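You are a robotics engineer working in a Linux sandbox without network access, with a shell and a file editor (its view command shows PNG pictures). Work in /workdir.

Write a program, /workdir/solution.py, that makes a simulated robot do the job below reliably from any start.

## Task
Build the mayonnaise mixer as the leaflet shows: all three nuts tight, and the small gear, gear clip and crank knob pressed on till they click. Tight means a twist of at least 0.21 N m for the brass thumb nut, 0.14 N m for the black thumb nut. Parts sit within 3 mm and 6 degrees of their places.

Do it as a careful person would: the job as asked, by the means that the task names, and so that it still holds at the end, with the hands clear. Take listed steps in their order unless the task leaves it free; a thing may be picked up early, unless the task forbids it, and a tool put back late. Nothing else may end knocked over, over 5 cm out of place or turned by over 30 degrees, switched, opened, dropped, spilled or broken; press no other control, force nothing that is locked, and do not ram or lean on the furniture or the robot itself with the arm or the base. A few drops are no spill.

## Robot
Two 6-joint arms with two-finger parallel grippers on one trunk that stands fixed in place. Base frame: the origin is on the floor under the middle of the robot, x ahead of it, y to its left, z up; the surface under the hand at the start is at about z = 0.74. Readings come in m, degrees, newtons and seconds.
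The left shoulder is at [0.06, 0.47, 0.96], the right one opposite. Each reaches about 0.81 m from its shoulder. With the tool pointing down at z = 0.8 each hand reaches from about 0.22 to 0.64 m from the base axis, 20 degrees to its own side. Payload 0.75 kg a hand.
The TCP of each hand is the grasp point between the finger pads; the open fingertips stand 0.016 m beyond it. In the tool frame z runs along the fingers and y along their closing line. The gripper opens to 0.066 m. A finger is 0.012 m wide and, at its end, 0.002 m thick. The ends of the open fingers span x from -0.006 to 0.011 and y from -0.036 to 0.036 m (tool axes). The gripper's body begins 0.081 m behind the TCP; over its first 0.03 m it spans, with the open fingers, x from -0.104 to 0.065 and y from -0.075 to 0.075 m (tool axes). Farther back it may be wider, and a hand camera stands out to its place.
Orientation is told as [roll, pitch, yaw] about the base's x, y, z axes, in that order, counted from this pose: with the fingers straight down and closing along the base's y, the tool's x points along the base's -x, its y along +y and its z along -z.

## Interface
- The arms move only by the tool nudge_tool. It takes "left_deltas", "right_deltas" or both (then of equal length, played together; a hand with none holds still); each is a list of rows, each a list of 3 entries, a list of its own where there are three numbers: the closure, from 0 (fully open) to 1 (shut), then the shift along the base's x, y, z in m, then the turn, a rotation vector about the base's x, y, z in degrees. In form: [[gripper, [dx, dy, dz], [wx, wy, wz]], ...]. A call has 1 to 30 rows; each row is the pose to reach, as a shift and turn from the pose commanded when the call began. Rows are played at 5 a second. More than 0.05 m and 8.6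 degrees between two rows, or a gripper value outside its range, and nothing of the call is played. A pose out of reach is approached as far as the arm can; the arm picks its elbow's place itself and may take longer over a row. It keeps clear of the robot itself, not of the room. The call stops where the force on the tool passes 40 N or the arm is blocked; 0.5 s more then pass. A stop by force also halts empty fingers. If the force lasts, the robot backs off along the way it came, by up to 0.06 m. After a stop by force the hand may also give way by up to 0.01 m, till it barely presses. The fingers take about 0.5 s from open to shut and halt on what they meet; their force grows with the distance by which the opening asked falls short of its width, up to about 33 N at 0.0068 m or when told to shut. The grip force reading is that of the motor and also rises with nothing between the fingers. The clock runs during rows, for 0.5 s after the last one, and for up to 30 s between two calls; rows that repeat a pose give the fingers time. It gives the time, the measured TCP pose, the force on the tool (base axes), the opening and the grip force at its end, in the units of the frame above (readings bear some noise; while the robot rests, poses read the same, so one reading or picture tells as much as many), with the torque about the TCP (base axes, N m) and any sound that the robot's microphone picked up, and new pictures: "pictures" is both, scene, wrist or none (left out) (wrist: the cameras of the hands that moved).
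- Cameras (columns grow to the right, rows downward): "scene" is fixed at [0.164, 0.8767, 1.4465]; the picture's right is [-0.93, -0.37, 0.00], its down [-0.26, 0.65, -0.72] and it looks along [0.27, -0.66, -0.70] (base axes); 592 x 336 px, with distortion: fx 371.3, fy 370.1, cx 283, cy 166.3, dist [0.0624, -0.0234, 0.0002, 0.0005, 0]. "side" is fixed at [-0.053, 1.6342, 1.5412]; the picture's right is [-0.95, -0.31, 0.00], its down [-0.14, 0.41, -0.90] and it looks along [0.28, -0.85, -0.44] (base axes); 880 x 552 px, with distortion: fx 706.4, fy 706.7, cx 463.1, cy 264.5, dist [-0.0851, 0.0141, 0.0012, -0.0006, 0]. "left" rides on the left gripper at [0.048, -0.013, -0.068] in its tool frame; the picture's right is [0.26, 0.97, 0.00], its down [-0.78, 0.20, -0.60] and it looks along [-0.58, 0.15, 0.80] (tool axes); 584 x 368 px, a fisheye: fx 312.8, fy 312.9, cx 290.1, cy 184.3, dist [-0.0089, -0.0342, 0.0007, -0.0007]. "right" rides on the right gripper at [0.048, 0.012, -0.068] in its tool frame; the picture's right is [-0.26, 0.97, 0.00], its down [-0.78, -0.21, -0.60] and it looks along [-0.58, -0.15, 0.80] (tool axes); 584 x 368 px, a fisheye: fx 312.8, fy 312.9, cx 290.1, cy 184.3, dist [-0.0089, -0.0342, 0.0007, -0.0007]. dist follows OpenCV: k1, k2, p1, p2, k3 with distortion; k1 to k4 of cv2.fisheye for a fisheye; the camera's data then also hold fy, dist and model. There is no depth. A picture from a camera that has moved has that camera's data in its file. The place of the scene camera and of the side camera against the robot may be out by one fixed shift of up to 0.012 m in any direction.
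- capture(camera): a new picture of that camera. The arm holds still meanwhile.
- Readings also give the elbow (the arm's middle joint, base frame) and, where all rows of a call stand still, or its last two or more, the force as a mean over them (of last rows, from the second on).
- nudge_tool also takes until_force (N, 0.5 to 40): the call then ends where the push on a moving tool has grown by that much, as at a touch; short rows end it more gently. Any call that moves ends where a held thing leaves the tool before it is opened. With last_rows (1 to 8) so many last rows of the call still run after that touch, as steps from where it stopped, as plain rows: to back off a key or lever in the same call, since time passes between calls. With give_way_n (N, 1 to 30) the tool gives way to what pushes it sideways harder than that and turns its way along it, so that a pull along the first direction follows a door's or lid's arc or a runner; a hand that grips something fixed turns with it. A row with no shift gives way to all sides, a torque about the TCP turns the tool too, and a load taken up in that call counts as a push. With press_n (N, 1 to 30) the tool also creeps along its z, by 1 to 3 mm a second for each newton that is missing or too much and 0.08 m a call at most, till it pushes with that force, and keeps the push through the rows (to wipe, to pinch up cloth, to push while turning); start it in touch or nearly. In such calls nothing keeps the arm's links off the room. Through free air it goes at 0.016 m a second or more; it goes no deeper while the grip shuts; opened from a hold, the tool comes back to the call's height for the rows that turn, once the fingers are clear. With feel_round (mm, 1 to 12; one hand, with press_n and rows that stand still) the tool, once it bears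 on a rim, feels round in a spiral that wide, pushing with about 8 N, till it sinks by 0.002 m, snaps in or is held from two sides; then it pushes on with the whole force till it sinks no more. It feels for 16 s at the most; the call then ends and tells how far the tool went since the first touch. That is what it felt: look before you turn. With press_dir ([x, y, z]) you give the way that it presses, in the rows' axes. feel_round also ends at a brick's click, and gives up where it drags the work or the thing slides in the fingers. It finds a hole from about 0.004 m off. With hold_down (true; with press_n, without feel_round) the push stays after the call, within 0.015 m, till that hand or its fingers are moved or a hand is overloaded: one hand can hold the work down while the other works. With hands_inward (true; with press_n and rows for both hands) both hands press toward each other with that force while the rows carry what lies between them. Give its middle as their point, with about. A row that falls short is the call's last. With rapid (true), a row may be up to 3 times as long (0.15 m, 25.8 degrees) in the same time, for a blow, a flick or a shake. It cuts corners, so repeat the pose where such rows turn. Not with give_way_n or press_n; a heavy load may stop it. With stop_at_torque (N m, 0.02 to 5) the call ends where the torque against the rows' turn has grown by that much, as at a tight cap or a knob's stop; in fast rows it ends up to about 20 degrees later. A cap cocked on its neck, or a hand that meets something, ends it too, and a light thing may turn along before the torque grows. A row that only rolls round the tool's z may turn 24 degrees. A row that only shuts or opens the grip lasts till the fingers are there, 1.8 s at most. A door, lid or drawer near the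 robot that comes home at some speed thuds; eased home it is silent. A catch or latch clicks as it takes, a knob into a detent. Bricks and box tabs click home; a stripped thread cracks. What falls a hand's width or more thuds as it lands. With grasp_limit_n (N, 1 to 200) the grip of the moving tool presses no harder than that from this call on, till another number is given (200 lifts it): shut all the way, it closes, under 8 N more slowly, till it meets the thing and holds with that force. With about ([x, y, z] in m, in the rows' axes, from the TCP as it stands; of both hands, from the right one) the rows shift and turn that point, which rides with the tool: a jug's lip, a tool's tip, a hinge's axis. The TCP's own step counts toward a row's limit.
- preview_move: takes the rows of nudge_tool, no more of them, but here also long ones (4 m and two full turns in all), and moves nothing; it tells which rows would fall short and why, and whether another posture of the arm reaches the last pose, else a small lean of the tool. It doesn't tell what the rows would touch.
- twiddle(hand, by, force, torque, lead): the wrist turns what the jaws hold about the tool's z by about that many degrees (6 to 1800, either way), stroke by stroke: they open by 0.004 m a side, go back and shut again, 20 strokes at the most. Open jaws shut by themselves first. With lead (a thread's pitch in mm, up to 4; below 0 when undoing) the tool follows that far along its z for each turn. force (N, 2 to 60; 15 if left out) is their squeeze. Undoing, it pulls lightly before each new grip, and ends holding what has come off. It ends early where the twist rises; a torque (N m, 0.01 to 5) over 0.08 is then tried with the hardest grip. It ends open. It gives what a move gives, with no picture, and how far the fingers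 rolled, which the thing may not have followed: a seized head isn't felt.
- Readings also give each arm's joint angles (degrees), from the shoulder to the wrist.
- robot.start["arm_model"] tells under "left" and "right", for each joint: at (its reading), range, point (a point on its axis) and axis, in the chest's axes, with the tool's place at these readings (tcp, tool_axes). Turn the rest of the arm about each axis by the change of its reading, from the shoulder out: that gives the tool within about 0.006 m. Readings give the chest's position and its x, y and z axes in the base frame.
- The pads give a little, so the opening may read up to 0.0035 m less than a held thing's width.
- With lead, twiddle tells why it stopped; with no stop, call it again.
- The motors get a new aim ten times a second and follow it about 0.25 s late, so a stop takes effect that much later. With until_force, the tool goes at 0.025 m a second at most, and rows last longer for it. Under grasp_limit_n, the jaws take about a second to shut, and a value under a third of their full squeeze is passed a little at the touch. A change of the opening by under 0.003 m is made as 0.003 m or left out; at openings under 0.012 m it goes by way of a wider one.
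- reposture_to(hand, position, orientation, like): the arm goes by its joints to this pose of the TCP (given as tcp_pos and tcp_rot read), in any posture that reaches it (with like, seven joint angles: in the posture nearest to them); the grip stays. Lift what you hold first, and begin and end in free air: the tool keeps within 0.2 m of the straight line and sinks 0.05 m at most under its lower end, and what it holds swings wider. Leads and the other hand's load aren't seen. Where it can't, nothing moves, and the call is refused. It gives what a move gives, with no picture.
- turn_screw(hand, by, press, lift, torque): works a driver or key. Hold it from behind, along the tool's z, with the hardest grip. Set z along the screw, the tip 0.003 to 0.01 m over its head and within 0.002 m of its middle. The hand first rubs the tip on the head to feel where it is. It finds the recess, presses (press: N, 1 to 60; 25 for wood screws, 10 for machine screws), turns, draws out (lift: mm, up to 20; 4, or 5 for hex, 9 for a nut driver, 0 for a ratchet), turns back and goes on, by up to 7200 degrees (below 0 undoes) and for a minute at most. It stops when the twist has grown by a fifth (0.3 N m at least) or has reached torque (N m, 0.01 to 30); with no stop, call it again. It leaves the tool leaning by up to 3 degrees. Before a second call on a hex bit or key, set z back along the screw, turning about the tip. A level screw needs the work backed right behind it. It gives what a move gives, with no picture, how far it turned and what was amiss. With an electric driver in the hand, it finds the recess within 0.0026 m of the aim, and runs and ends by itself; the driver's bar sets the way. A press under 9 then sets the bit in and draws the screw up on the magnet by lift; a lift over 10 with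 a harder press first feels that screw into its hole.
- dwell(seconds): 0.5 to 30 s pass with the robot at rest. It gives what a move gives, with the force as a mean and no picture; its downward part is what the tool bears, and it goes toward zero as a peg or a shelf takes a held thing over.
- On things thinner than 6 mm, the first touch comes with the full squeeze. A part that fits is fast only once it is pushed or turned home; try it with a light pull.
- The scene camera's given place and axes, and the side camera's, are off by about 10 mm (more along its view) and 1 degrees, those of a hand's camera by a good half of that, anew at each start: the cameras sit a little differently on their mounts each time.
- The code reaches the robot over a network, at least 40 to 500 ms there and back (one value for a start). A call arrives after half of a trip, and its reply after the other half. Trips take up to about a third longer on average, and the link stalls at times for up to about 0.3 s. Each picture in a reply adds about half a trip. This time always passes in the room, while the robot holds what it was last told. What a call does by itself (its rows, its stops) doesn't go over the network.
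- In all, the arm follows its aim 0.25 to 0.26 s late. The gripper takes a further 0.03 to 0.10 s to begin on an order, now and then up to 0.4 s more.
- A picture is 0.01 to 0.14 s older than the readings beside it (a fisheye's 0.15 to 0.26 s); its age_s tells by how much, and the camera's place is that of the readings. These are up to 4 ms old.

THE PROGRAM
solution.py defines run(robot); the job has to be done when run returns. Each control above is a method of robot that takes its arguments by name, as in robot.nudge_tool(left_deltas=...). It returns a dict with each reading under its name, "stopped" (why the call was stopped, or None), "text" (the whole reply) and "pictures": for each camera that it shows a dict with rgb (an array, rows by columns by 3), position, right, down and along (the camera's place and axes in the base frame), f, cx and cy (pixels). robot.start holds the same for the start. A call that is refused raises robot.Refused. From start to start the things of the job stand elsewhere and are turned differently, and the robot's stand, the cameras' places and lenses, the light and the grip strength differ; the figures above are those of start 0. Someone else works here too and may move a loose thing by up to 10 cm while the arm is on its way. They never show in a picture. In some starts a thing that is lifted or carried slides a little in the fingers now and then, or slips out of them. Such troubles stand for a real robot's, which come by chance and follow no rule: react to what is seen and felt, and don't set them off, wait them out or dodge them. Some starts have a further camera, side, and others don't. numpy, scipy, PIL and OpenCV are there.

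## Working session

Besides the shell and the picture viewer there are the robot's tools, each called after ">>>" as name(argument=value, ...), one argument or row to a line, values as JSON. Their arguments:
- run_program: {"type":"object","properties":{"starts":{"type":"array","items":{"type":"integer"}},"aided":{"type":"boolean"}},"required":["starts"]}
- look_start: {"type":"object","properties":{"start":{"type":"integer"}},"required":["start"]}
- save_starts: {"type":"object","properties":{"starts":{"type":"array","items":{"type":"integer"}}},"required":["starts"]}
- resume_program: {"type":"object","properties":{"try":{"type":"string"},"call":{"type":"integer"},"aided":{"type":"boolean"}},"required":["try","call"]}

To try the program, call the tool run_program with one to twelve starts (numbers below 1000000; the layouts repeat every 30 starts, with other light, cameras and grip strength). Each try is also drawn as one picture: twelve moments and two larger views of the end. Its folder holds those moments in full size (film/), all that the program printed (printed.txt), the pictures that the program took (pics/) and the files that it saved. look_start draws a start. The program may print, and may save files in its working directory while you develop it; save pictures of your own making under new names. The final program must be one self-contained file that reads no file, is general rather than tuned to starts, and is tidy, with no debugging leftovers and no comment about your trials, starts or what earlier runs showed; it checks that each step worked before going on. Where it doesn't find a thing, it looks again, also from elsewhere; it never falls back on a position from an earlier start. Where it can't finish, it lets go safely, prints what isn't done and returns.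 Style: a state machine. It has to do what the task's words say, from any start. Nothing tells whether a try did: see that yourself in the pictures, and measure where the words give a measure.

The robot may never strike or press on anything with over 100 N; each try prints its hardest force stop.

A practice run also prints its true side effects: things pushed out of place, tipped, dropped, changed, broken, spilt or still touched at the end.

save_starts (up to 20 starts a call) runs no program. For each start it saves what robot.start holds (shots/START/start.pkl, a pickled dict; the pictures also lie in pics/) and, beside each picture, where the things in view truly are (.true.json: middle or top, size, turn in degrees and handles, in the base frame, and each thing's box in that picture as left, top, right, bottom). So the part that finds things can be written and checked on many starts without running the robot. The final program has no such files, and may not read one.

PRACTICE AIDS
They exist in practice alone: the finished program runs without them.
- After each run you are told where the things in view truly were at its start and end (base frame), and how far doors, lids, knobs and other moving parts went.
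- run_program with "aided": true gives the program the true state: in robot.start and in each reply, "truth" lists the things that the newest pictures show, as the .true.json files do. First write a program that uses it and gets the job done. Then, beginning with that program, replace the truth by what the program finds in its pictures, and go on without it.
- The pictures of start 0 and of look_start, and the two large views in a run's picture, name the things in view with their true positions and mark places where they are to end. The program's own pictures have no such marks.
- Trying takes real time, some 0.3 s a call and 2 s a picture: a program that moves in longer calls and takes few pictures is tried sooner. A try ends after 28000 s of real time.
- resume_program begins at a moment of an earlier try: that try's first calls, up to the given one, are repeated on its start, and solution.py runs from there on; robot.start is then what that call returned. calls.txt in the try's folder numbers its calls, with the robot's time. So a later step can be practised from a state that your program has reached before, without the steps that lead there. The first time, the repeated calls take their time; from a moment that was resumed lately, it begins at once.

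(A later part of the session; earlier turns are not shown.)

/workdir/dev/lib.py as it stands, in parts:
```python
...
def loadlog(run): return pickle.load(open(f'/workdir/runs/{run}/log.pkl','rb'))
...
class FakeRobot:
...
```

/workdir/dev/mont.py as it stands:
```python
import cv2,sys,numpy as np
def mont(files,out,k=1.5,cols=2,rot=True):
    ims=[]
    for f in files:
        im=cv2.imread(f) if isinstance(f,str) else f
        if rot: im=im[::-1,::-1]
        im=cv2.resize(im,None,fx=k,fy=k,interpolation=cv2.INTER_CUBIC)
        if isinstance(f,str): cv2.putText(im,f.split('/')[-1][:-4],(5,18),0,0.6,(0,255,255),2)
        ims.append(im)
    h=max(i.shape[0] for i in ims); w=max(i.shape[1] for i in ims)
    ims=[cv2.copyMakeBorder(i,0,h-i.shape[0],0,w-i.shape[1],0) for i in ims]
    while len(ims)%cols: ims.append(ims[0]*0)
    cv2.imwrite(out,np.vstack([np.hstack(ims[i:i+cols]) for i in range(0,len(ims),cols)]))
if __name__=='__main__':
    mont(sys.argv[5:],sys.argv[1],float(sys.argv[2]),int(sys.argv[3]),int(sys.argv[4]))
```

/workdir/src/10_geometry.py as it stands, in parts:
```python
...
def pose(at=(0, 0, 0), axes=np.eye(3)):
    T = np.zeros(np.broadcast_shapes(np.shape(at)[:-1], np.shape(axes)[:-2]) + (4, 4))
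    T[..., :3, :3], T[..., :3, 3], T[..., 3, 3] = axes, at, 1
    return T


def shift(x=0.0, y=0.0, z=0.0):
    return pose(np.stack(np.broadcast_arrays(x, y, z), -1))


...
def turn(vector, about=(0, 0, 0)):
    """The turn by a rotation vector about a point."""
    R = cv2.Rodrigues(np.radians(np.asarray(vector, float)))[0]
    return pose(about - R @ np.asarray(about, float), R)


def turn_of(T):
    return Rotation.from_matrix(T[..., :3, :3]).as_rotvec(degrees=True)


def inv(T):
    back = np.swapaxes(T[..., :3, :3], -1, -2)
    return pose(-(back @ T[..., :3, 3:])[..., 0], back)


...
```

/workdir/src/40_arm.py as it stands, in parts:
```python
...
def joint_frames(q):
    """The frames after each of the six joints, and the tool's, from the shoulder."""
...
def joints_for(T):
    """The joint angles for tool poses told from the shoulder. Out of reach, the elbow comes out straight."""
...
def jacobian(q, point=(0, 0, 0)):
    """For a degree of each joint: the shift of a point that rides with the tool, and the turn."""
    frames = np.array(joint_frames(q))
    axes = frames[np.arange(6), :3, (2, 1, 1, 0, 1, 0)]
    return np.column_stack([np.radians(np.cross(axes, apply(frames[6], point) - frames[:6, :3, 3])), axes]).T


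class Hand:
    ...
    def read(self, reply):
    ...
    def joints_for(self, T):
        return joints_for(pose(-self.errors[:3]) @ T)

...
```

>>> run_program(
  starts=[0,3,16,22],
  aided=true,
)

```text
start 0: the program ran to its end; ended at 544 s after 201 calls; force stops 0; side effects: none; picture: runs/008_start0/film.png
truly, at the start (base frame, m): mixer jar middle [0.525, 0.238, 0.789], turned -90.0 degrees; beater middle [0.336, 0.233, 0.808], turned 26.0 degrees; splash collar middle [0.545, 0.384, 0.759], turned -7.0 degrees; gear deck middle [0.504, -0.202, 0.785], turned -90.0 degrees; middle gear middle [0.506, -0.262, 0.757], turned 103.0 degrees; large gear middle [0.321, -0.149, 0.763], turned -94.0 degrees; oil dripper middle [0.439, 0.346, 0.778], turned 125.0 degrees; drip needle middle [0.434, 0.469, 0.746], turned 47.0 degrees; lemon dripper middle [0.387, 0.407, 0.778], turned -72.0 degrees; drip needle middle [0.417, 0.585, 0.746], turned 17.0 degrees; brass thumb nut middle [0.3, -0.275, 0.759], turned -39.0 degrees; brass thumb nut middle [0.489, -0.363, 0.75], turned 66.0 degrees; small gear middle [0.545, -0.124, 0.762], turned -90.0 degrees; gear clip middle [0.34, -0.017, 0.759], turned -90.0 degrees; black thumb nut middle [0.34, 0.048, 0.759], turned -90.0 degrees; crank knob middle [0.349, 0.092, 0.762], turned 117.0 degrees
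truly, at the end (base frame, m): mixer jar middle [0.525, 0.238, 0.789], turned -90.0 degrees; beater middle [0.336, 0.233, 0.808], turned 26.0 degrees; splash collar middle [0.545, 0.384, 0.759], turned -7.0 degrees; gear deck middle [0.504, -0.202, 0.785], turned -90.0 degrees; middle gear middle [0.506, -0.262, 0.757], turned 103.0 degrees; large gear middle [0.321, -0.149, 0.763], turned -94.0 degrees; oil dripper middle [0.439, 0.346, 0.778], turned 125.0 degrees; drip needle middle [0.434, 0.469, 0.746], turned 47.0 degrees; lemon dripper middle [0.387, 0.407, 0.778], turned -72.0 degrees; drip needle middle [0.417, 0.585, 0.746], turned 17.0 degrees; brass thumb nut middle [0.3, -0.275, 0.759], turned -39.0 degrees; brass thumb nut middle [0.489, -0.363, 0.75], turned 66.0 degrees; small gear middle [0.545, -0.124, 0.762], turned -90.0 degrees; gear clip middle [0.34, -0.017, 0.759], turned -90.0 degrees; black thumb nut middle [0.34, 0.048, 0.759], turned -90.0 degrees; crank knob middle [0.349, 0.092, 0.762], turned 117.0 degrees

start 3: the program ran to its end; ended at 558 s after 202 calls; force stops 0; side effects: none; picture: runs/008_start3/film.png
truly, at the start (base frame, m): mixer jar middle [0.495, 0.182, 0.789], turned -6.0 degrees; beater middle [0.343, 0.159, 0.808], turned 159.0 degrees; splash collar middle [0.587, 0.34, 0.755], turned -80.0 degrees; gear deck middle [0.505, -0.302, 0.785], turned -90.0 degrees; middle gear middle [0.668, -0.434, 0.745], turned 31.0 degrees; large gear middle [0.349, -0.242, 0.763], turned -90.0 degrees; oil dripper middle [0.413, 0.408, 0.754], turned 10.0 degrees; drip needle middle [0.297, 0.279, 0.755], turned -116.0 degrees; lemon dripper middle [0.343, 0.365, 0.766], turned 131.0 degrees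; drip needle middle [0.501, 0.392, 0.746], turned 41.0 degrees; brass thumb nut middle [0.299, -0.38, 0.759], turned -149.0 degrees; brass thumb nut middle [0.313, -0.163, 0.759], turned 83.0 degrees; small gear middle [0.545, -0.224, 0.762], turned -90.0 degrees; gear clip middle [0.356, -0.139, 0.759], turned 43.0 degrees; black thumb nut middle [0.34, -0.052, 0.759], turned -90.0 degrees; crank knob middle [0.376, 0.081, 0.762], turned -178.0 degrees
truly, at the end (base frame, m): mixer jar middle [0.495, 0.182, 0.789], turned -6.0 degrees; beater middle [0.343, 0.159, 0.808], turned 159.0 degrees; splash collar middle [0.587, 0.34, 0.755], turned -80.0 degrees; gear deck middle [0.505, -0.302, 0.785], turned -90.0 degrees; middle gear middle [0.668, -0.434, 0.745], turned 31.0 degrees; large gear middle [0.349, -0.242, 0.763], turned -90.0 degrees; oil dripper middle [0.413, 0.408, 0.754], turned 10.0 degrees; drip needle middle [0.297, 0.279, 0.755], turned -116.0 degrees; lemon dripper middle [0.343, 0.365, 0.766], turned 131.0 degrees; drip needle middle [0.501, 0.392, 0.746], turned 41.0 degrees; brass thumb nut middle [0.394, -0.39, 0.759], turned -149.0 degrees; brass thumb nut middle [0.313, -0.163, 0.759], turned 83.0 degrees; small gear middle [0.545, -0.224, 0.762], turned -90.0 degrees; gear clip middle [0.356, -0.139, 0.759], turned 43.0 degrees; black thumb nut middle [0.34, -0.052, 0.759], turned -90.0 degrees; crank knob middle [0.376, 0.081, 0.762], turned -178.0 degrees

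start 16: the program ran to its end; ended at 526 s after 197 calls; force stops 0; side effects: none; picture: runs/008_start16/film.png
truly, at the start (base frame, m): mixer jar middle [0.475, 0.188, 0.789], turned -90.0 degrees; beater middle [0.335, 0.178, 0.808], turned -90.0 degrees; splash collar middle [0.512, 0.333, 0.759], turned 97.0 degrees; gear deck middle [0.455, -0.252, 0.785], turned -90.0 degrees; middle gear middle [0.537, -0.353, 0.757], turned 138.0 degrees; large gear middle [0.313, -0.172, 0.763], turned 9.0 degrees; oil dripper middle [0.404, 0.355, 0.778], turned -123.0 degrees; drip needle middle [0.382, 0.402, 0.77], turned 100.0 degrees; lemon dripper middle [0.326, 0.451, 0.754], turned -3.0 degrees; drip needle middle [0.283, 0.25, 0.758], turned -142.0 degrees; brass thumb nut middle [0.339, -0.366, 0.759], turned -149.0 degrees; brass thumb nut middle [0.395, -0.396, 0.759], turned 50.0 degrees; small gear middle [0.453, -0.415, 0.756], turned 163.0 degrees; gear clip middle [0.29, -0.067, 0.759], turned -90.0 degrees; black thumb nut middle [0.29, -0.002, 0.759], turned -90.0 degrees; crank knob middle [0.29, 0.063, 0.781], turned -90.0 degrees
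truly, at the end (base frame, m): mixer jar middle [0.475, 0.188, 0.789], turned -90.0 degrees; beater middle [0.335, 0.178, 0.808], turned -90.0 degrees; splash collar middle [0.512, 0.333, 0.759], turned 97.0 degrees; gear deck middle [0.455, -0.252, 0.785], turned -90.0 degrees; middle gear middle [0.537, -0.353, 0.757], turned 138.0 degrees; large gear middle [0.313, -0.172, 0.763], turned 9.0 degrees; oil dripper middle [0.404, 0.355, 0.778], turned -123.0 degrees; drip needle middle [0.382, 0.402, 0.77], turned 100.0 degrees; lemon dripper middle [0.326, 0.451, 0.754], turned -3.0 degrees; drip needle middle [0.283, 0.25, 0.758], turned -142.0 degrees; brass thumb nut middle [0.339, -0.366, 0.759], turned -149.0 degrees; brass thumb nut middle [0.395, -0.396, 0.759], turned 50.0 degrees; small gear middle [0.453, -0.415, 0.756], turned 163.0 degrees; gear clip middle [0.279, -0.11, 0.759], turned -91.0 degrees; black thumb nut middle [0.29, -0.002, 0.759], turned -90.0 degrees; crank knob middle [0.29, 0.063, 0.781], turned -90.0 degrees

start 22: the program ran to its end; ended at 411 s after 122 calls; force stops 0; side effects: none; picture: runs/008_start22/film.png
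truly, at the start (base frame, m): mixer jar middle [0.558, 0.109, 0.789], turned -27.0 degrees; beater middle [0.385, 0.078, 0.808], turned -90.0 degrees; splash collar middle [0.524, 0.328, 0.754], turned -61.0 degrees; gear deck middle [0.505, -0.352, 0.785], turned -90.0 degrees; middle gear middle [0.55, -0.475, 0.757], turned 67.0 degrees; large gear middle [0.349, -0.292, 0.763], turned -90.0 degrees; oil dripper middle [0.409, 0.327, 0.766], turned 78.0 degrees; drip needle middle [0.356, 0.232, 0.758], turned 122.0 degrees; lemon dripper middle [0.42, 0.148, 0.778], turned -34.0 degrees; drip needle middle [0.304, 0.147, 0.757], turned 144.0 degrees; brass thumb nut middle [0.281, -0.398, 0.754], turned -88.0 degrees; brass thumb nut middle [0.356, -0.51, 0.753], turned 63.0 degrees; small gear middle [0.545, -0.274, 0.762], turned -90.0 degrees; gear clip middle [0.34, -0.167, 0.759], turned -90.0 degrees; black thumb nut middle [0.337, -0.087, 0.759], turned -88.0 degrees; crank knob middle [0.334, -0.015, 0.763], turned 124.0 degrees
truly, at the end (base frame, m): mixer jar middle [0.558, 0.109, 0.789], turned -27.0 degrees; beater middle [0.385, 0.078, 0.808], turned -90.0 degrees; splash collar middle [0.524, 0.328, 0.754], turned -61.0 degrees; gear deck middle [0.505, -0.352, 0.785], turned -90.0 degrees; middle gear middle [0.55, -0.475, 0.757], turned 67.0 degrees; large gear middle [0.349, -0.292, 0.763], turned -90.0 degrees; oil dripper middle [0.409, 0.327, 0.766], turned 78.0 degrees; drip needle middle [0.356, 0.232, 0.758], turned 122.0 degrees; lemon dripper middle [0.42, 0.148, 0.778], turned -34.0 degrees; drip needle middle [0.304, 0.147, 0.757], turned 144.0 degrees; brass thumb nut middle [0.281, -0.398, 0.754], turned -88.0 degrees;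 brass thumb nut middle [0.356, -0.51, 0.753], turned 63.0 degrees; small gear middle [0.545, -0.274, 0.762], turned -90.0 degrees; gear clip middle [0.34, -0.167, 0.759], turned -90.0 degrees; black thumb nut middle [0.337, -0.087, 0.759], turned -88.0 degrees; crank knob middle [0.343, 0.007, 0.762], turned 14.0 degrees
Traceback (most recent call last):
  File "solution.py", line 876, in run
    try: main(LOG)
         ~~~~^^^^^
  File "solution.py", line 906, in main
    i=cost.argmin(); used.append(dirs[i]); look_from(h,q[i],obst)
                                           ~~~~~~~~~^^^^^^^^^^^^^
  File "solution.py", line 727, in look_from
    return hand.view(travel(hand, q, obstacles, rest=2, pictures='wrist')['pictures'][hand.name])
                     ~~~~~~~~~~~~~~~~~~~~~~~~~~~~~~~~~~~~~~~~~~~~~~~~~~~~~~~~~~~~~~~~^^^^^^^^^^^
KeyError: 'right'
```

```bash
cd /workdir && cut -c1-200 runs/008_start0/log.txt | sed -n '1,60p'; grep -h 'root error\|settle\|no lookout' runs/008_start*/log.txt | cut -c1-170; python3 - <<'E'
import pickle
L=pickle.load(open('/workdir/runs/008_start22/log.pkl','rb')); c=L['calls'][-1]; print(c['rep']['text'][:900], len(c['kw']['right_deltas']))
E
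```

```text
[2 6s cpu1] sight 0.69 1077 [ 13.18 -49.5    2.27  -1.91   1.29   0.65]
[2 6s cpu1] left calibration 1 0.86 [-402.46  434.51  210.18   -0.53    0.62   -0.38   -1.99   -0.95   -1.17    0.73    5.17   -4.09    0.07   -0.01    0.05]
[3 13s cpu1] sight 0.67 1108 [ 7.61 -3.27  0.16  1.11 -0.23  1.56]
[3 13s cpu1] left calibration 2 0.82 [-404.12  423.91  205.81    0.69   -0.6     0.67   -2.25   -0.4    -0.03    0.73    5.06   -4.11    0.14    0.06    0.04]
[4 18s cpu1] sight 0.64 1049 [-0.34 -1.25 -0.8  -0.06  0.41  0.07]
[4 18s cpu2] left calibration 3 0.78 [-403.2   423.1   206.2     0.61   -0.72    0.9    -2.24   -0.36   -0.13    0.68    5.05   -4.02    0.16   -0.07    0.01]
[5 21s cpu2] sight 0.64 1082 [ 1.79  0.49  0.87 -0.16  0.06  0.06]
[5 21s cpu2] left calibration 4 0.75 [-403.65  424.26  208.09    0.61   -0.27    0.44   -2.33   -0.28   -0.13    0.59    5.13   -3.82    0.1    -0.04   -0.01]
[6 23s cpu2] sight 0.64 1100 [ 0.38 -0.32 -0.21 -0.06  0.05  0.05]
[6 23s cpu2] left calibration 5 0.7 [-403.78  424.25  208.26    0.63   -0.21    0.38   -2.34   -0.25   -0.13    0.59    5.13   -3.79    0.09   -0.03   -0.01]
[7 29s cpu2] sight 0.58 1073 [-0.2   0.37 -1.32  0.07 -0.21 -0.03]
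[7 29s cpu2] left calibration 6 0.83 [-403.84  424.12  208.28    0.65   -0.22    0.39   -2.35   -0.25   -0.08    0.6     5.19   -3.82    0.09   -0.04   -0.02]
[8 31s cpu2] sight 0.63 1166 [-0.21  0.85 -0.24  0.04 -0.02 -0.21]
[8 31s cpu2] left calibration 7 0.89 [-403.65  424.33  208.53    0.62   -0.22    0.42   -2.34   -0.28   -0.13    0.56    5.21   -3.79    0.09   -0.03    0.02]
[9 35s cpu2] sight 0.69 1173 [-0.44  0.21 -0.75  0.02 -0.16 -0.09]
[9 35s cpu2] left calibration 8 0.82 [-403.64  424.36  208.6     0.61   -0.21    0.41   -2.34   -0.28   -0.1     0.53    5.17   -3.81    0.08   -0.02   -0.  ]
[10 38s cpu2] sight 0.66 1144 [-0.59 -0.21 -0.81  0.   -0.2   0.06]
[10 38s cpu2] left calibration 9 0.81 [-403.72  424.24  208.53    0.63   -0.2     0.41   -2.34   -0.27   -0.09    0.51    5.18   -3.85    0.07   -0.01   -0.  ]
[11 41s cpu2] sight 0.57 1229 [-1.4  -0.07 -0.9   0.   -0.23  0.03]
[11 41s cpu2] left calibration 10 0.8 [-403.8   424.24  208.51    0.63   -0.2     0.39   -2.34   -0.27   -0.12    0.52    5.12   -3.89    0.06   -0.01    0.03]
[11 41s cpu2] left root error [1.3  2.24 0.61]
[11 41s cpu2]   res [-1.6   0.64 -0.73 -0.13 -0.29  0.04]
[11 41s cpu2]   res [-0.29  0.83 -1.61 -0.05 -0.25 -0.1 ]
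[11 41s cpu2]   res [-0.68 -0.27 -0.73  0.01  0.05  0.11]
[11 41s cpu2]   res [ 0.13  0.26 -0.28 -0.07  0.05  0.04]
[11 41s cpu2]   res [ 0.31 -0.32 -0.36 -0.05  0.06  0.06]
[11 41s cpu2]   res [-0.14  0.21 -1.38 -0.01 -0.22  0.01]
[11 41s cpu2]   res [-0.11  0.69 -0.39  0.01 -0.05 -0.14]
[11 41s cpu2]   res [-0.28  0.26 -0.72  0.02 -0.13 -0.08]
[11 41s cpu2]   res [-0.44 -0.13 -0.74 -0.   -0.17  0.05]
[11 41s cpu2]   res [-1.27 -0.04 -0.83  0.01 -0.22  0.03]
[60 234s cpu6] settle 0 [ 0.16 -1.92 -1.38 -0.06  0.01  0.1 ] calls 8 0.95 [ 0.43  0.77 -2.62  0.26  0.07  0.12]
[61 234s cpu6] sight 0.64 1014 [ 0.07 -0.34 -1.26 -0.03  0.04  0.01]
[64 240s cpu6] settle 0 [ 1.17  1.14 -0.39  0.24  0.06 -0.44] calls 1 0.15 [ 0.08  0.11  0.47  0.03  0.51 -0.42]
[65 240s cpu6] sight 0.66 844 [-0.49  0.42 -1.16 -0.17 -0.14  0.1 ]
[71 247s cpu6] settle 0 [-0.29 -0.55  0.06 -0.01 -0.07  0.16] calls 4 0.25 [ 0.01 -0.25 -0.3   0.03  0.22  0.25]
[72 247s cpu6] sight 0.66 1028 [-0.36  0.28 -0.57 -0.15 -0.16  0.05]
[77 252s cpu6] settle 0 [ 1.37 -1.39 -1.89  0.07  0.32 -0.1 ] calls 3 0.35 [-0.16 -0.13  2.09  0.34  0.54 -0.14]
[78 252s cpu6] sight 0.68 844 [ 0.4   0.6  -0.56 -0.18  0.04  0.03]
[88 263s cpu6] settle 0 [ 2.18  1.23  2.76 -0.14 -0.04 -0.18] calls 8 0.46 [ 0.24  0.26  2.5   0.29 -0.14  0.05]
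[89 263s cpu6] sight 0.64 850 [-0.49  0.18 -0.83 -0.11 -0.21  0.08]
[96 274s cpu6] settle 0 [-0.86 -1.88  1.19  0.44 -0.17  0.06] calls 5 0.21 [ 0.15 -0.1  -0.61  0.83  0.18  0.16]
[97 274s cpu6] sight 0.58 892 [-0.13  0.41 -0.97 -0.04  0.05  0.03]
[99 281s cpu7] sight 0.73 1119 [ 16.11 -51.64  -4.35  -4.    -4.04   7.12]
[99 281s cpu7] right calibration 1 0.88 [-407.28 -505.75  205.12    0.68   -0.26    0.     -4.93    0.63   -6.28    3.37   -1.94    1.31   -0.28   -0.22    0.37]
[101 290s cpu7] sight 0.67 937 [-3.44 -3.65 -0.89  0.44  0.78  0.89]
[101 290s cpu7] right calibration 2 0.86 [-404.68 -511.12  206.13    1.4    -0.16    0.13   -4.75    0.13   -5.7     3.44   -1.96    1.29   -0.11   -0.07    0.41]
[102 295s cpu7] sight 0.71 1112 [-0.41  0.45 -0.89 -0.91  0.26  0.24]
[102 295s cpu7] right calibration 3 0.81 [-404.79 -512.76  204.9     1.61   -0.02    0.06   -5.09    0.04   -5.45    3.31   -1.82    1.27   -0.41   -0.41    0.34]
[103 301s cpu7] sight 0.6 1049 [-0.25 -3.22  2.37  0.17  0.56  0.21]
[103 301s cpu7] right calibration 4 0.85 [-405.13 -514.38  206.13    1.63    0.33   -0.32   -4.97    0.12   -5.37    3.18   -1.68    1.48   -0.36   -0.35    0.26]
[104 306s cpu7] sight 0.67 1175 [ 1.7   0.03  2.77 -0.03  0.56 -0.2 ]
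[104 306s cpu7] right calibration 5 0.91 [-405.5  -514.31  206.15    1.56    0.33   -0.35   -4.92    0.13   -5.53    3.19   -1.85    1.54   -0.4    -0.3     0.35]
[105 308s cpu7] sight 0.63 1105 [ 1.99 -1.55  2.06  0.2   0.38  0.16]
[105 308s cpu7] right calibration 6 0.88 [-405.38 -514.32  205.96    1.56    0.27   -0.3    -4.91    0.13   -5.62    3.17   -2.01    1.59   -0.44   -0.3     0.43]
[106 310s cpu7] sight 0.67 1150 [ 1.27  0.09  2.04  0.04  0.36 -0.12]
[106 310s cpu7] right calibration 7 0.88 [-405.46 -514.23  205.85    1.55    0.25   -0.29   -4.9     0.13   -5.69    3.15   -2.13    1.59   -0.46   -0.29    0.49]
[107 317s cpu7] sight 0.79 1024 [-0.12  1.42 -0.29 -0.15  0.06  0.03]
[107 317s cpu7] right calibration 8 0.91 [-405.39 -514.23  206.      1.57    0.28   -0.3    -4.91    0.14   -5.67    3.18   -2.15    1.71   -0.46   -0.3     0.49]
[108 319s cpu8] sight 0.77 794 [ 0.68  1.07  0.55 -0.08  0.04  0.07]
[11 41s cpu2] left root error [1.3  2.24 0.61]
[60 234s cpu6] settle 0 [ 0.16 -1.92 -1.38 -0.06  0.01  0.1 ] calls 8 0.95 [ 0.43  0.77 -2.62  0.26  0.07  0.12]
[64 240s cpu6] settle 0 [ 1.17  1.14 -0.39  0.24  0.06 -0.44] calls 1 0.15 [ 0.08  0.11  0.47  0.03  0.51 -0.42]
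[71 247s cpu6] settle 0 [-0.29 -0.55  0.06 -0.01 -0.07  0.16] calls 4 0.25 [ 0.01 -0.25 -0.3   0.03  0.22  0.25]
[77 252s cpu6] settle 0 [ 1.37 -1.39 -1.89  0.07  0.32 -0.1 ] calls 3 0.35 [-0.16 -0.13  2.09  0.34  0.54 -0.14]
[88 263s cpu6] settle 0 [ 2.18  1.23  2.76 -0.14 -0.04 -0.18] calls 8 0.46 [ 0.24  0.26  2.5   0.29 -0.14  0.05]
[96 274s cpu6] settle 0 [-0.86 -1.88  1.19  0.44 -0.17  0.06] calls 5 0.21 [ 0.15 -0.1  -0.61  0.83  0.18  0.16]
[109 321s cpu8] right root error [ 0.19  3.71 -1.77]
[152 489s cpu11] settle 0 [-1.99  0.07 -4.37 -0.51  0.58  0.28] calls 7 0.33 [ 0.11  0.2  -0.24  0.22 -0.21  0.02]
[163 502s cpu11] settle 10 [ 3.26  0.75 16.07  1.35 -1.1  -0.77] calls 8 0.67 [-0.51  0.36 -1.08 -0.22  0.28  0.02]
[174 512s cpu11] settle 15 [-0.7  -2.07 -5.3  -0.71  0.77  0.28] calls 8 0.83 [ -0.37  -0.49 -10.98  -0.54   0.36  -0.17]
[179 517s cpu11] settle 0 [-1.22  0.92  1.52 -0.23 -0.05  0.1 ] calls 2 0.11 [ 0.06  0.13  2.29 -0.44 -0.15 -0.02]
[188 526s cpu11] settle 5 [ 1.28  0.91  1.    0.13 -0.25 -0.17] calls 6 0.27 [ 0.29  0.18  1.5  -0.01  0.24 -0.15]
[199 540s cpu11] settle 15 [-0.73  1.65  6.34  0.8   0.2   0.47] calls 8 1.63 [-1.56 -0.23 -0.22 -0.15  0.17 -0.12]
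[11 39s cpu2] left root error [-6.97 -1.69 -2.31]
[61 232s cpu6] settle 0 [-0.97  1.68 -1.31  0.18  0.22  0.07] calls 8 1.76 [ 1.7  -0.45 -1.48  0.07 -0.02  0.13]
[68 239s cpu6] settle 0 [ 0.58  1.23 -0.65  0.18  0.19 -0.24] calls 4 0.06 [ 0.15 -0.17 -0.93  0.44  0.61 -0.2 ]
[79 248s cpu6] settle 0 [-2.28  0.24 -0.5   0.16 -0.05  0.2 ] calls 8 1.59 [ 0.95 -1.22 -1.52 -0.18  0.05  0.24]
[83 251s cpu6] settle 0 [ 1.15 -2.38 -1.8  -0.16  0.22 -0.09] calls 1 0.33 [-0.19 -0.18  0.04  0.45  0.42  0.02]
[94 260s cpu6] settle 0 [ 0.23  0.81 -1.25  0.15  0.31 -0.08] calls 8 0.07 [ 0.01 -0.11 -1.73  0.25  0.22 -0.21]
[100 268s cpu6] settle 0 [-0.23 -4.02  3.34 -0.58 -0.47  0.14] calls 3 0.15 [ 0.15  0.13 -1.72  0.02  0.28  0.21]
[114 319s cpu8] right root error [-8.82 -1.2  -1.01]
[155 485s cpu11] settle 0 [-1.36 -1.31 -0.53 -0.15 -0.03  0.01] calls 1 0.05 [-0.08 -0.12 -0.48  0.21 -0.31 -0.01]
[159 490s cpu11] settle 0 [-0.68 -0.45 -0.69  0.1   0.   -0.32] calls 1 0.14 [-0.09  0.06 -0.71  0.08  0.06 -0.19]
[163 494s cpu11] settle 0 [ 0.77 -1.11  0.23  0.31  0.11 -0.03] calls 1 0.3 [ 0.17  0.11  0.93  0.53  0.3  -0.01]
[174 502s cpu11] settle 0 [-0.48  3.44 -0.84 -0.08  0.01  0.17] calls 8 0.45 [ 0.39 -0.41  0.21  0.46  0.05 -0.01]
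[184 511s cpu11] settle 0 [-0.57  1.66  0.11  0.07 -0.   -0.32] calls 7 0.32 [-0.05 -0.28  1.89 -0.08  0.16 -0.12]
[195 522s cpu11] settle 0 [ 0.03  1.65  3.1   0.43 -0.31  0.45] calls 8 1.03 [-0.78 -0.57  1.41 -0.25  0.06 -0.02]
[11 39s cpu2] left root error [-5.79 -4.05  3.21]
[53 238s cpu5] settle 15 [ 2.    0.31  2.06 -0.6  -0.09  0.48] calls 1 0.11 [ 0.13  0.07  1.83 -0.48  0.75  0.45]
[64 253s cpu5] settle 20 [ 0.17 -1.25  7.99 -1.26  0.25 -0.78] calls 8 1.19 [ 1.09  0.28  2.25 -0.03 -0.28 -0.19]
[69 259s cpu5] settle 30 [-0.96 -1.15  1.25  0.   -0.38  0.22] calls 2 0.33 [-0.05 -0.46  1.03  0.4  -0.38  0.28]
[75 267s cpu5] settle 15 [ 2.06 -0.84 -0.07 -0.11 -0.09 -0.17] calls 3 0.3 [ 0.13 -0.27  0.84  0.08 -0.11  0.09]
[83 277s cpu5] settle 20 [ 3.   -0.53  9.5  -0.85 -0.52 -0.23] calls 5 0.13 [-0.09 -0.1  -1.33 -0.12 -0.31  0.18]
[94 294s cpu5] settle 25 [-1.97 -2.84  4.91 -0.15 -2.12  0.87] calls 8 1.88 [-1.67 -0.19 -1.69  0.21  0.6  -0.13]
[108 347s cpu7] right root error [-4.17 -5.54  0.64]
[12 44s cpu2] left root error [ 2.93 -0.15 -2.01]
[57 228s cpu5] settle 0 [ 9.67 -6.23  8.86 -0.1  -1.51  0.18] calls 7 0.36 [-0.32  0.01 -0.88  0.29  0.05 -0.14]
[62 236s cpu5] settle 10 [ 1.01  0.68  2.15 -0.18 -0.15 -0.01] calls 2 0.31 [-0.08 -0.2   2.05  0.13  0.52 -0.08]
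[73 247s cpu6] settle 20 [ 0.26 -0.01 11.76 -0.89 -0.45  0.18] calls 8 1.81 [-0.71  1.6   1.81  0.27 -0.12 -0.15]
[84 258s cpu6] settle 5 [-0.35 -0.19 -0.27 -0.03  0.27 -0.04] calls 8 2.4 [ 1.74 -1.51 -1.13  0.12 -0.49 -0.24]
[95 269s cpu6] settle 5 [ 1.02  1.06 -0.2   0.03  0.19 -0.27] calls 8 2.41 [-1.27  1.87  1.41  0.36  0.25  0.05]
[106 284s cpu6] settle 15 [-0.22 -4.22  8.02 -0.08 -2.08  0.44] calls 8 0.93 [ 0.85 -0.09  6.44 -0.16 -0.18  0.08]
[119 326s cpu7] right root error [-9.64  1.08 -0.86]
[167 516s cpu10] settle 0 [ 0.27  0.57  2.43  0.4  -0.49  0.19] calls 8 1.09 [ 0.37  0.96  1.24  0.2  -0.01 -0.1 ]
[170 521s cpu10] settle 0 [-0.18 -0.03 -1.86 -0.13  0.37 -0.35] calls 0 0.32 [-0.18 -0.03 -1.86 -0.13  0.37 -0.35]
[176 527s cpu10] settle 0 [ 0.28 -0.61 -0.33 -0.09  0.31  0.04] calls 3 0.28 [-0.13 -0.1  -1.04 -0.2   0.27  0.24]
[184 535s cpu10] settle 0 [-0.33  1.75 -2.05 -0.2   0.16 -0.09] calls 5 0.19 [ 0.08 -0.07  1.64 -0.35  0.17 -0.05]
[192 543s cpu11] settle 0 [-0.13 -0.96 -3.76 -0.45  0.26 -0.37] calls 5 0.34 [ 0.15  0.08 -1.42 -0.21 -0.54  0.48]
[200 554s cpu11] settle 0 [-1.46 -1.    0.9   0.12 -0.15  0.28] calls 5 0.22 [-0.28  0.12 -0.23 -0.29 -0.16  0.24]
t: 410.9
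left_tcp_pos: [0.2578, 0.4132, 1.1691]
left_tcp_rot: [2.1, -13.6, -14.9]
left_contact_force: [-0.4, -0.2, -0.2]
left_torque: [-0.01, 0.01, 0.0]
left_opening: 0.066
left_grasp_force: 0.1
left_joint angles: [19.1, -33.4, 0.0, 99.8, -3.1, 100.2, 3.5]
left_elbow: [-0.0489, 0.5083, 1.2431]
right_tcp_pos: [0.5752, -0.2491, 0.9511]
right_tcp_rot: [-11.8, 2.7, 16.1]
right_contact_force: [0.3, 0.5, 1.0]
right_torque: [-0.07, -0.03, -0.11]
right_opening: 0.066
right_grasp_force: 0.0
right_joint angles: [27.1, 59.1, 0.0, 14.8, -11.8, 110.7, 6.9]
right_elbow: [0.3159, -0.339, 1.0629]
right hand out of reach, approached as far as the arm can: row 15 (row 15: the arm is stretched; short by 0.003 m and 4.0 degrees)
right joints allow a turn about the tool's z of: [170.0, -180.0]
chest position: [-0.0002, 0.0001, 0.96]
chest axes: [[1.0, 0.0, 0.0], [0.0, 1.0, 0.0], [0.0, 0.0, 1.0]] 28
```

```bash
cd /workdir && cat > dev/an_lag.py <<'E'
exec(open('/workdir/dev/lib.py').read())
from scipy.optimize import least_squares
def series(run,hn,st):
    L=loadlog(run); r=FakeRobot(st); h=Hand(r,hn,np.zeros(3)); T=joint_frames(h.reading)[-1]; T0=T.copy(); out=[]
    A=np.eye(4); d=np.zeros(3); prev=h.reading
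    for c in L['calls']:
        if c['name']!='nudge_tool' or hn+'_deltas' not in c['kw']: continue
        if any('out of reach' in k for k in c['rep']): break
        g,s,w=c['kw'][hn+'_deltas'][-1]; A=turn(w)@A; d=d+np.array(s)*1000; h.read(c['rep'])
        out.append(dict(n=c['n'],A=A[:3,:3].copy(),d=d.copy(),q=h.reading,prev=prev,rows=len(c['kw'][hn+'_deltas']),pic='pictures' in c['kw'],f=np.r_[c['rep'][hn+'_contact_force'],c['rep'][hn+'_torque']])); prev=h.reading
    return T0,out
def cmds(T0,out,b):
    return joints_for(np.array([pose(T0[:3,3]+b[:3]+o['d'],o['A']@turn(b[3:])[:3,:3]@T0[:3,:3]) for o in out]))
if __name__=='__main__':
  for st in (0,22):
    for hn in ('left','right'):
        T0,out=series(f'008_start{st}',hn,st); Q=np.array([o['q'] for o in out])
        b0=np.r_[0,0,0,turn_of(pose(axes=np.diag([-1.,1,-1]))@inv(T0))]
        ok=np.array([o['pic'] for o in out])
        f=least_squares(lambda b:((cmds(T0,out,b[:6])-Q-np.r_[0,b[6:],0,0,0])/[.3,.8,.5,.2,.2,.2])[ok].ravel(),np.r_[b0,0,0],loss='soft_l1')
        print(st,hn,b0,f.x); lag=cmds(T0,out,f.x[:6])-Q
        print(' sd',lag[ok].std(0))
        if st==0 and hn=='right':
            for o,l in list(zip(out,lag))[-75:]: print(o['n'],o['rows'],o['q'].round(0),(o['q']-o['prev']).round(2),l.round(2))
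E
python3 dev/an_lag.py
```

```text
0 left [ 0.    0.    0.   -0.5  -0.99  0.11] [-0.61 -0.08  8.44 -0.69 -0.97 -0.05 -0.78 -0.57]
 sd [0.29 0.48 0.45 0.28 0.17 0.25]
0 right [ 0.    0.    0.    0.95 -0.8  -0.34] [ 1.55  1.84 10.76  1.18 -0.85  0.05 -0.78 -0.56]
 sd [0.28 0.7  0.39 0.42 0.2  0.29]
1 13 [ 14. -34. 102.   2.  97.  -1.] [-40.4  -60.68  32.81   1.84  11.5  -54.42] [-0.27 -0.42 -0.13  0.16 -0.1  -0.54]
99 12 [ 32.  15.  77.  17.  82. -17.] [ 18.42  49.61 -25.84  15.38 -14.21 -16.58] [ 0.23 -0.3  -1.07  0.35 -0.28 -0.44]
100 29 [  84.   12.  115.  -71.   57. -125.] [  51.88   -3.48   38.44  -88.45  -25.54 -108.03] [ 0.28 -1.12 -0.37 -0.76  0.13 -0.5 ]
101 4 [  87.   12.  117.  -75.   56. -130.] [ 2.6  -0.01  1.46 -3.83 -0.96 -5.01] [ 0.22 -1.23  0.12 -1.05 -0.19 -0.09]
102 22 [  15.   39.   48.   35.   83. -154.] [-71.77  27.47 -69.   110.33  27.22 -24.15] [-0.08 -0.5  -0.8   0.38 -0.1  -0.39]
103 22 [  89.   60.   47.  -67.   91. -147.] [  74.21   20.29   -0.44 -102.33    8.41    7.85] [ 0.18 -0.32 -0.57 -0.94 -0.   -0.07]
104 24 [ 85.  44.  60. -48. 105.  -1.] [ -4.37 -16.08  12.52  19.24  13.66 145.97] [-0.36 -2.02 -0.19 -0.24  0.18  0.17]
105 7 [ 88.  42.  70. -48.  98.  31.] [ 3.09 -1.32 10.71  0.18 -7.19 31.54] [ 0.29 -2.09  0.02 -0.27 -0.08  0.35]
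106 5 [ 83.  39.  63. -41. 100.  18.] [ -5.06  -3.17  -7.7    6.71   1.81 -13.29] [-0.17 -1.97 -1.18 -0.2   0.37 -0.44]
107 28 [ 10.  58.  17.  61. 103. 115.] [-72.29  19.26 -45.93 101.64   2.86  97.73] [ 0.   -0.82 -0.54  0.39 -0.35  0.02]
108 6 [ 20.  42.  53.  51.  82. 100.] [  9.59 -16.81  35.94  -9.58 -20.54 -15.7 ] [ 0.36 -1.74 -0.84  0.04 -0.03 -0.02]
109 5 [ 26.  41.  46.  40.  82. 108.] [  6.21  -0.27  -6.65 -11.03   0.08   8.36] [ 0.31 -1.95 -0.99  0.02  0.    0.34]
110 14 [ 55.  40.  78.  19.  47. 138.] [ 28.68  -1.43  31.76 -20.79 -35.37  30.21] [ 0.41 -0.19 -0.71 -0.08 -0.01  0.31]
111 20 [ 76.  47.  74. -42.  56. 101.] [ 20.83   7.28  -3.54 -61.     9.32 -37.5 ] [ 0.31 -0.21 -0.64 -0.65 -0.07 -0.21]
112 22 [ 47.  39.  95.  68.  35. -92.] [ -28.41   -8.65   20.56  109.44  -21.37 -192.59] [-0.33 -0.53 -0.28 -0.16  0.11  0.11]
113 4 [ 47.  37.  97.  71.  32. -97.] [-0.04 -1.17  1.82  2.97 -2.89 -4.9 ] [ 0.26 -1.83 -0.35 -0.11 -0.05  0.21]
114 23 [  60.   33.   92.   -8.   42. -139.] [ 12.78  -4.55  -5.   -78.97   9.85 -42.52] [ 0.31 -0.32 -0.45 -0.25 -0.18 -0.39]
115 20 [  47.   29.  114.   85.   20. -131.] [-13.15  -4.06  22.    93.35 -21.62   7.98] [-0.21 -0.34 -0.18  0.32 -0.08  0.04]
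116 22 [ 76.  45.  83. -47.  62.  89.] [  28.65   16.06  -30.34 -131.75   42.07  219.92] [ 0.35 -0.43 -0.76 -0.56  0.3   0.48]
117 10 [ 76.  54.  64. -39.  78. 121.] [  0.09   9.14 -18.87   7.91  16.14  32.72] [-0.26 -0.73 -0.64 -0.09 -0.19  0.43]
118 21 [ 32.  39.  69.  11.  54. 143.] [-43.25 -15.01   4.71  49.79 -23.9   22.03] [-0.4  -0.19 -1.02  0.14  0.45  0.16]
119 26 [ 51.  34.  94. -47.  45.  71.] [ 18.88  -5.22  25.4  -58.19  -9.83 -71.93] [ 0.38 -0.06 -0.56 -0.22  0.05 -0.38]
120 22 [ 16.  45.  69.  41.  67. -87.] [ -34.9    11.5   -25.94   88.18   22.2  -158.01] [-0.36 -0.37 -1.04  0.39  0.22 -0.4 ]
121 28 [  55.   33.   95.  -71.   48. -147.] [  38.64  -12.12   26.33 -111.79  -18.57  -60.41] [ 0.19 -0.76  0.56 -0.93 -0.41  0.17]
122 4 [  56.   38.   96.  -73.   47. -148.] [ 0.88  5.23  1.42 -2.65 -0.72 -0.59] [ 0.12 -0.73  0.27 -0.76 -0.17 -0.06]
123 13 [  60.   14.  114.  -23.   46. -119.] [  4.11 -24.17  18.01  50.09  -1.38  28.8 ] [ 0.33 -1.49 -0.23  0.33  0.13  0.  ]
22 left [ 0.    0.    0.   -0.84 -0.89  0.22] [-1.47  1.53 10.8  -1.01 -0.74 -0.13 -1.44  0.04]
 sd [0.36 0.73 0.4  0.39 0.2  0.29]
22 right [ 0.    0.    0.    1.09 -0.7  -0.32] [-0.36  0.31  9.08  1.11 -0.68 -0.36 -0.81 -0.57]
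 sd [0.31 0.52 0.43 0.35 0.15 0.3 ]
```

```bash
cd /workdir && cat > dev/an_lag2.py <<'E'
exec(open('/workdir/dev/lib.py').read())
from scipy.optimize import least_squares
D=np.diag([-1.,1,-1])
def series(run,hn,st):
    L=loadlog(run); r=FakeRobot(st); h=Hand(r,hn,np.zeros(3)); T0=joint_frames(h.reading)[-1]; out=[]
    A=D.copy(); d=T0[:3,3].copy(); prev=h.reading
    for c in L['calls']:
        if c['name']!='nudge_tool' or hn+'_deltas' not in c['kw']: continue
        if any('out of reach' in k for k in c['rep']): break
        rows=np.array([pose(d+np.array(s)*1000,turn(w)[:3,:3]@A) for g,s,w in c['kw'][hn+'_deltas']]); h.read(c['rep'])
        out.append(dict(n=c['n'],rows=rows,q=h.reading,prev=prev,pic='pictures' in c['kw'],f=np.r_[c['rep'][hn+'_contact_force'],c['rep'][hn+'_torque']],t=c['rep']['t'])); prev=h.reading
        A=rows[-1,:3,:3]; d=rows[-1,:3,3]
    return out
def grav(q):
    F=joint_frames(q); J=[jacobian(q,p)[2] for p in ((0,0,-200),(0,0,-100),(50,0,-200))]
    e=np.radians(np.cross(F[1][:3,1],F[2][:3,3])[2])
    return np.array([[0,e,0,0,0,0],J[0],J[1]-J[0],J[2]-J[0]]).T
S=[series(f'008_start{st}',hn,st) for st in (0,3,16,22) for hn in ('left','right')]
for s in S:
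    last=None
    for o in s:
        Q=joints_for(shift(z=9)@o['rows']); full=np.vstack([last if last is not None else o['prev'],Q]); last=Q[-1]
        sd=np.zeros(6); sp=np.zeros(6)
        for j in range(6):
            x=full[::-1,j]-full[-1,j]; k=np.flatnonzero(np.abs(x)>[1,2.5,1.5,1,1,1][j])
            if len(k): sd[j]=-np.sign(x[k[0]]) if np.all(x[:k[0]]*np.sign(x[k[0]])>-0.05) else 0
            sp[j]=np.abs(np.diff(full[:,j]))[-5:].max()
        o['s']=sd; o['g']=grav(o['q']); o['sp']=sp
O=[(i,o) for i,s in enumerate(S) for o in s]
I=np.array([i for i,o in O]); R=np.array([o['rows'][-1] for i,o in O]); Q=np.array([o['q'] for i,o in O]); SD=np.array([o['s'] for i,o in O]); G=np.array([o['g'] for i,o in O]); SP=np.array([o['sp'] for i,o in O])
def model(x):
    m=x[:4]; g=G@np.r_[m[0],1,m[1],m[2]]
    return g*x[4:10]+SD*(x[10:16]+x[16:22]*np.abs(g)),g
def res(x):
    lag=joints_for(pose(x[22:].reshape(-1,3)[I])@R)-Q
    return ((lag-model(x)[0])*(SD!=0)/[.1,.2,.2,.15,.15,.15])
x0=np.r_[.5,.3,0,0,np.ones(6)*.1,np.ones(6)*.2,np.zeros(6),np.tile([0,0,9],8)]
f=least_squares(lambda x:np.r_[res(x).ravel(),.01*(x-x0)],x0,loss='soft_l1'); x=f.x
np.set_printoptions(precision=3)
print('mass',x[:3],'\nsag',x[4:10],'\nb',x[10:16],'\nc',x[16:22],'\n',x[22:].reshape(-1,3).T)
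r=res(x)*[.1,.2,.2,.15,.15,.15]; g=model(x)[1]
for j in range(6):
    k=SD[:,j]!=0; print(j,k.sum(),'g range',np.percentile(g[k,j],[5,95]),'res sd',r[k,j].std(),'by start',[round((r[:,j]*SD[:,j])[k&(I==i)].mean(),2) for i in range(8)],'slow',(r[:,j]*SD[:,j])[k&(SP[:,j]<2)].mean().round(2),r[k&(SP[:,j]<2),j].std().round(2),'fast',(r[:,j]*SD[:,j])[k&(SP[:,j]>4)].mean().round(2))
lag=joints_for(pose(x[22:].reshape(-1,3)[I])@R)-Q; sag=g*x[4:10]; half=x[10:16]+x[16:22]*np.abs(g)
np.set_printoptions(precision=2)
for k,(i,o) in enumerate(O):
    if i==6 and 60<=o['n']<=84: print(o['n'],len(o['rows']),'dcmd',(lag[k]+Q[k]-lag[k-1]-Q[k-1]),'dq',Q[k]-o['prev'],'band',((lag-sag)/half)[k].round(1))
print(Q[[k for k,(i,o) in enumerate(O) if i==6 and o['n'] in(70,80)]])
E
python3 dev/an_lag2.py
```

```text
mass [ 0.73   1.293 -0.294] 
sag [0.1   0.118 0.085 0.218 0.076 0.382] 
b [0.279 0.098 0.589 0.116 0.074 0.164] 
c [-0.     0.058 -0.028  0.053  0.015  1.092] 
 [[-0.315  0.872  0.584  0.191  1.509  0.49  -0.818  0.024]
 [ 0.113  0.965  1.295 -0.288 -0.623 -0.316  0.23   0.581]
 [ 8.026 11.503  8.503 11.749  9.315  9.525 10.009  8.617]]
0 123 g range [0. 0.] res sd 0.14489668048447485 by start [np.float64(0.02), np.float64(-0.01), np.float64(-0.07), np.float64(0.01), np.float64(-0.0), np.float64(0.06), np.float64(0.06), np.float64(-0.0)] slow 0.02 0.14 fast 0.05
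1 114 g range [-13.139  -4.723] res sd 0.28131594266026677 by start [np.float64(-0.01), np.float64(-0.06), np.float64(0.06), np.float64(0.02), np.float64(0.05), np.float64(-0.02), np.float64(-0.02), np.float64(-0.01)] slow -0.04 0.22 fast -0.01
2 118 g range [-5.877 -3.7  ] res sd 0.468846824553146 by start [np.float64(-0.01), np.float64(-0.13), np.float64(-0.03), np.float64(0.36), np.float64(0.1), np.float64(-0.01), np.float64(-0.1), np.float64(-0.02)] slow 0.04 0.38 fast -0.09
3 127 g range [-1.651  1.697] res sd 0.22105462679735036 by start [np.float64(-0.03), np.float64(0.0), np.float64(-0.0), np.float64(0.09), np.float64(-0.09), np.float64(-0.04), np.float64(-0.02), np.float64(0.08)] slow 0.01 0.27 fast 0.01
4 120 g range [-0.608  1.475] res sd 0.30289353522537577 by start [np.float64(-0.05), np.float64(-0.02), np.float64(-0.04), np.float64(0.16), np.float64(0.06), np.float64(0.07), np.float64(-0.15), np.float64(0.0)] slow 0.01 0.31 fast -0.15
5 126 g range [-0.197  0.211] res sd 0.37841267978664733 by start [np.float64(-0.05), np.float64(-0.07), np.float64(0.01), np.float64(0.15), np.float64(0.07), np.float64(-0.07), np.float64(0.01), np.float64(-0.01)] slow -0.06 0.43 fast 0.11
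[]
```

```bash
cd /workdir && cat >> dev/an_lag2.py <<'E'
for k,(i,o) in enumerate(O):
    if (i==2 and 66<=o['n']<=95) or (i==4 and 56<=o['n']<=66): print(o['n'],len(o['rows']),'dcmd',(lag[k]+Q[k]-lag[k-1]-Q[k-1]),'dq',Q[k]-o['prev'],'lag',((lag-sag))[k].round(1),Q[k][2].round())
E
python3 dev/an_lag2.py | tail -42
```

```text
mass [ 0.73   1.293 -0.294] 
sag [0.1   0.118 0.085 0.218 0.076 0.382] 
b [0.279 0.098 0.589 0.116 0.074 0.164] 
c [-0.     0.058 -0.028  0.053  0.015  1.092] 
 [[-0.315  0.872  0.584  0.191  1.509  0.49  -0.818  0.024]
 [ 0.113  0.965  1.295 -0.288 -0.623 -0.316  0.23   0.581]
 [ 8.026 11.503  8.503 11.749  9.315  9.525 10.009  8.617]]
0 123 g range [0. 0.] res sd 0.14489668048447485 by start [np.float64(0.02), np.float64(-0.01), np.float64(-0.07), np.float64(0.01), np.float64(-0.0), np.float64(0.06), np.float64(0.06), np.float64(-0.0)] slow 0.02 0.14 fast 0.05
1 114 g range [-13.139  -4.723] res sd 0.28131594266026677 by start [np.float64(-0.01), np.float64(-0.06), np.float64(0.06), np.float64(0.02), np.float64(0.05), np.float64(-0.02), np.float64(-0.02), np.float64(-0.01)] slow -0.04 0.22 fast -0.01
2 118 g range [-5.877 -3.7  ] res sd 0.468846824553146 by start [np.float64(-0.01), np.float64(-0.13), np.float64(-0.03), np.float64(0.36), np.float64(0.1), np.float64(-0.01), np.float64(-0.1), np.float64(-0.02)] slow 0.04 0.38 fast -0.09
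3 127 g range [-1.651  1.697] res sd 0.22105462679735036 by start [np.float64(-0.03), np.float64(0.0), np.float64(-0.0), np.float64(0.09), np.float64(-0.09), np.float64(-0.04), np.float64(-0.02), np.float64(0.08)] slow 0.01 0.27 fast 0.01
4 120 g range [-0.608  1.475] res sd 0.30289353522537577 by start [np.float64(-0.05), np.float64(-0.02), np.float64(-0.04), np.float64(0.16), np.float64(0.06), np.float64(0.07), np.float64(-0.15), np.float64(0.0)] slow 0.01 0.31 fast -0.15
5 126 g range [-0.197  0.211] res sd 0.37841267978664733 by start [np.float64(-0.05), np.float64(-0.07), np.float64(0.01), np.float64(0.15), np.float64(0.07), np.float64(-0.07), np.float64(0.01), np.float64(-0.01)] slow -0.06 0.43 fast 0.11
[]
```

```bash
cd /workdir && sed -i 's/if (i==2 and 66<=o\[.n.\]<=95) or (i==4 and 56<=o\[.n.\]<=66)/if i==0 and 50<=o["n"]<=97/' dev/an_lag2.py && python3 dev/an_lag2.py | tail -n +14; python3 - <<'E'
import pickle
for st in (0,3,16,22):
    L=pickle.load(open(f'/workdir/runs/008_start{st}/log.pkl','rb'))
    print(st,[(c['n'],[v for k,v in c['rep'].items() if 'out of reach' in k][0][-62:]) for c in L['calls'] if any('out of reach' in k for k in c['rep'])][:6])
E
```

```text
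[]
0 [(14, "would meet the robot's body; short by 0.014 m and 2.0 degrees)"), (124, "would meet the robot's body; short by 0.006 m and 6.0 degrees)"), (137, "would meet the robot's body; short by 0.003 m and 4.0 degrees)"), (190, 'ow 16: the arm is stretched; short by 0.003 m and 4.0 degrees)')]
3 [(19, "would meet the robot's body; short by 0.006 m and 1.0 degrees)"), (20, "would meet the robot's body; short by 0.004 m and 3.0 degrees)"), (27, "would meet the robot's body; short by 0.014 m and 2.0 degrees)"), (48, 'ow 28: the arm is stretched; short by 0.012 m and 7.0 degrees)'), (59, 'ow 14: the arm is stretched; short by 0.004 m and 3.0 degrees)'), (97, 'ow 12: the arm is stretched; short by 0.004 m and 4.0 degrees)')]
16 [(13, "would meet the robot's body; short by 0.016 m and 3.0 degrees)"), (14, " would meet the robot's body; short by 0.04 m and 7.0 degrees)"), (15, "would meet the robot's body; short by 0.009 m and 1.0 degrees)"), (29, "would meet the robot's body; short by 0.002 m and 5.0 degrees)"), (117, "would meet the robot's body; short by 0.005 m and 2.0 degrees)"), (120, "would meet the robot's body; short by 0.017 m and 1.0 degrees)")]
22 [(15, "would meet the robot's body; short by 0.004 m and 0.0 degrees)"), (27, "would meet the robot's body; short by 0.027 m and 4.0 degrees)"), (28, "would meet the robot's body; short by 0.026 m and 4.0 degrees)"), (36, "would meet the robot's body; short by 0.008 m and 3.0 degrees)"), (55, 'ow 11: the arm is stretched; short by 0.004 m and 4.0 degrees)'), (85, 'ow 13: the arm is stretched; short by 0.004 m and 7.0 degrees)')]
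```

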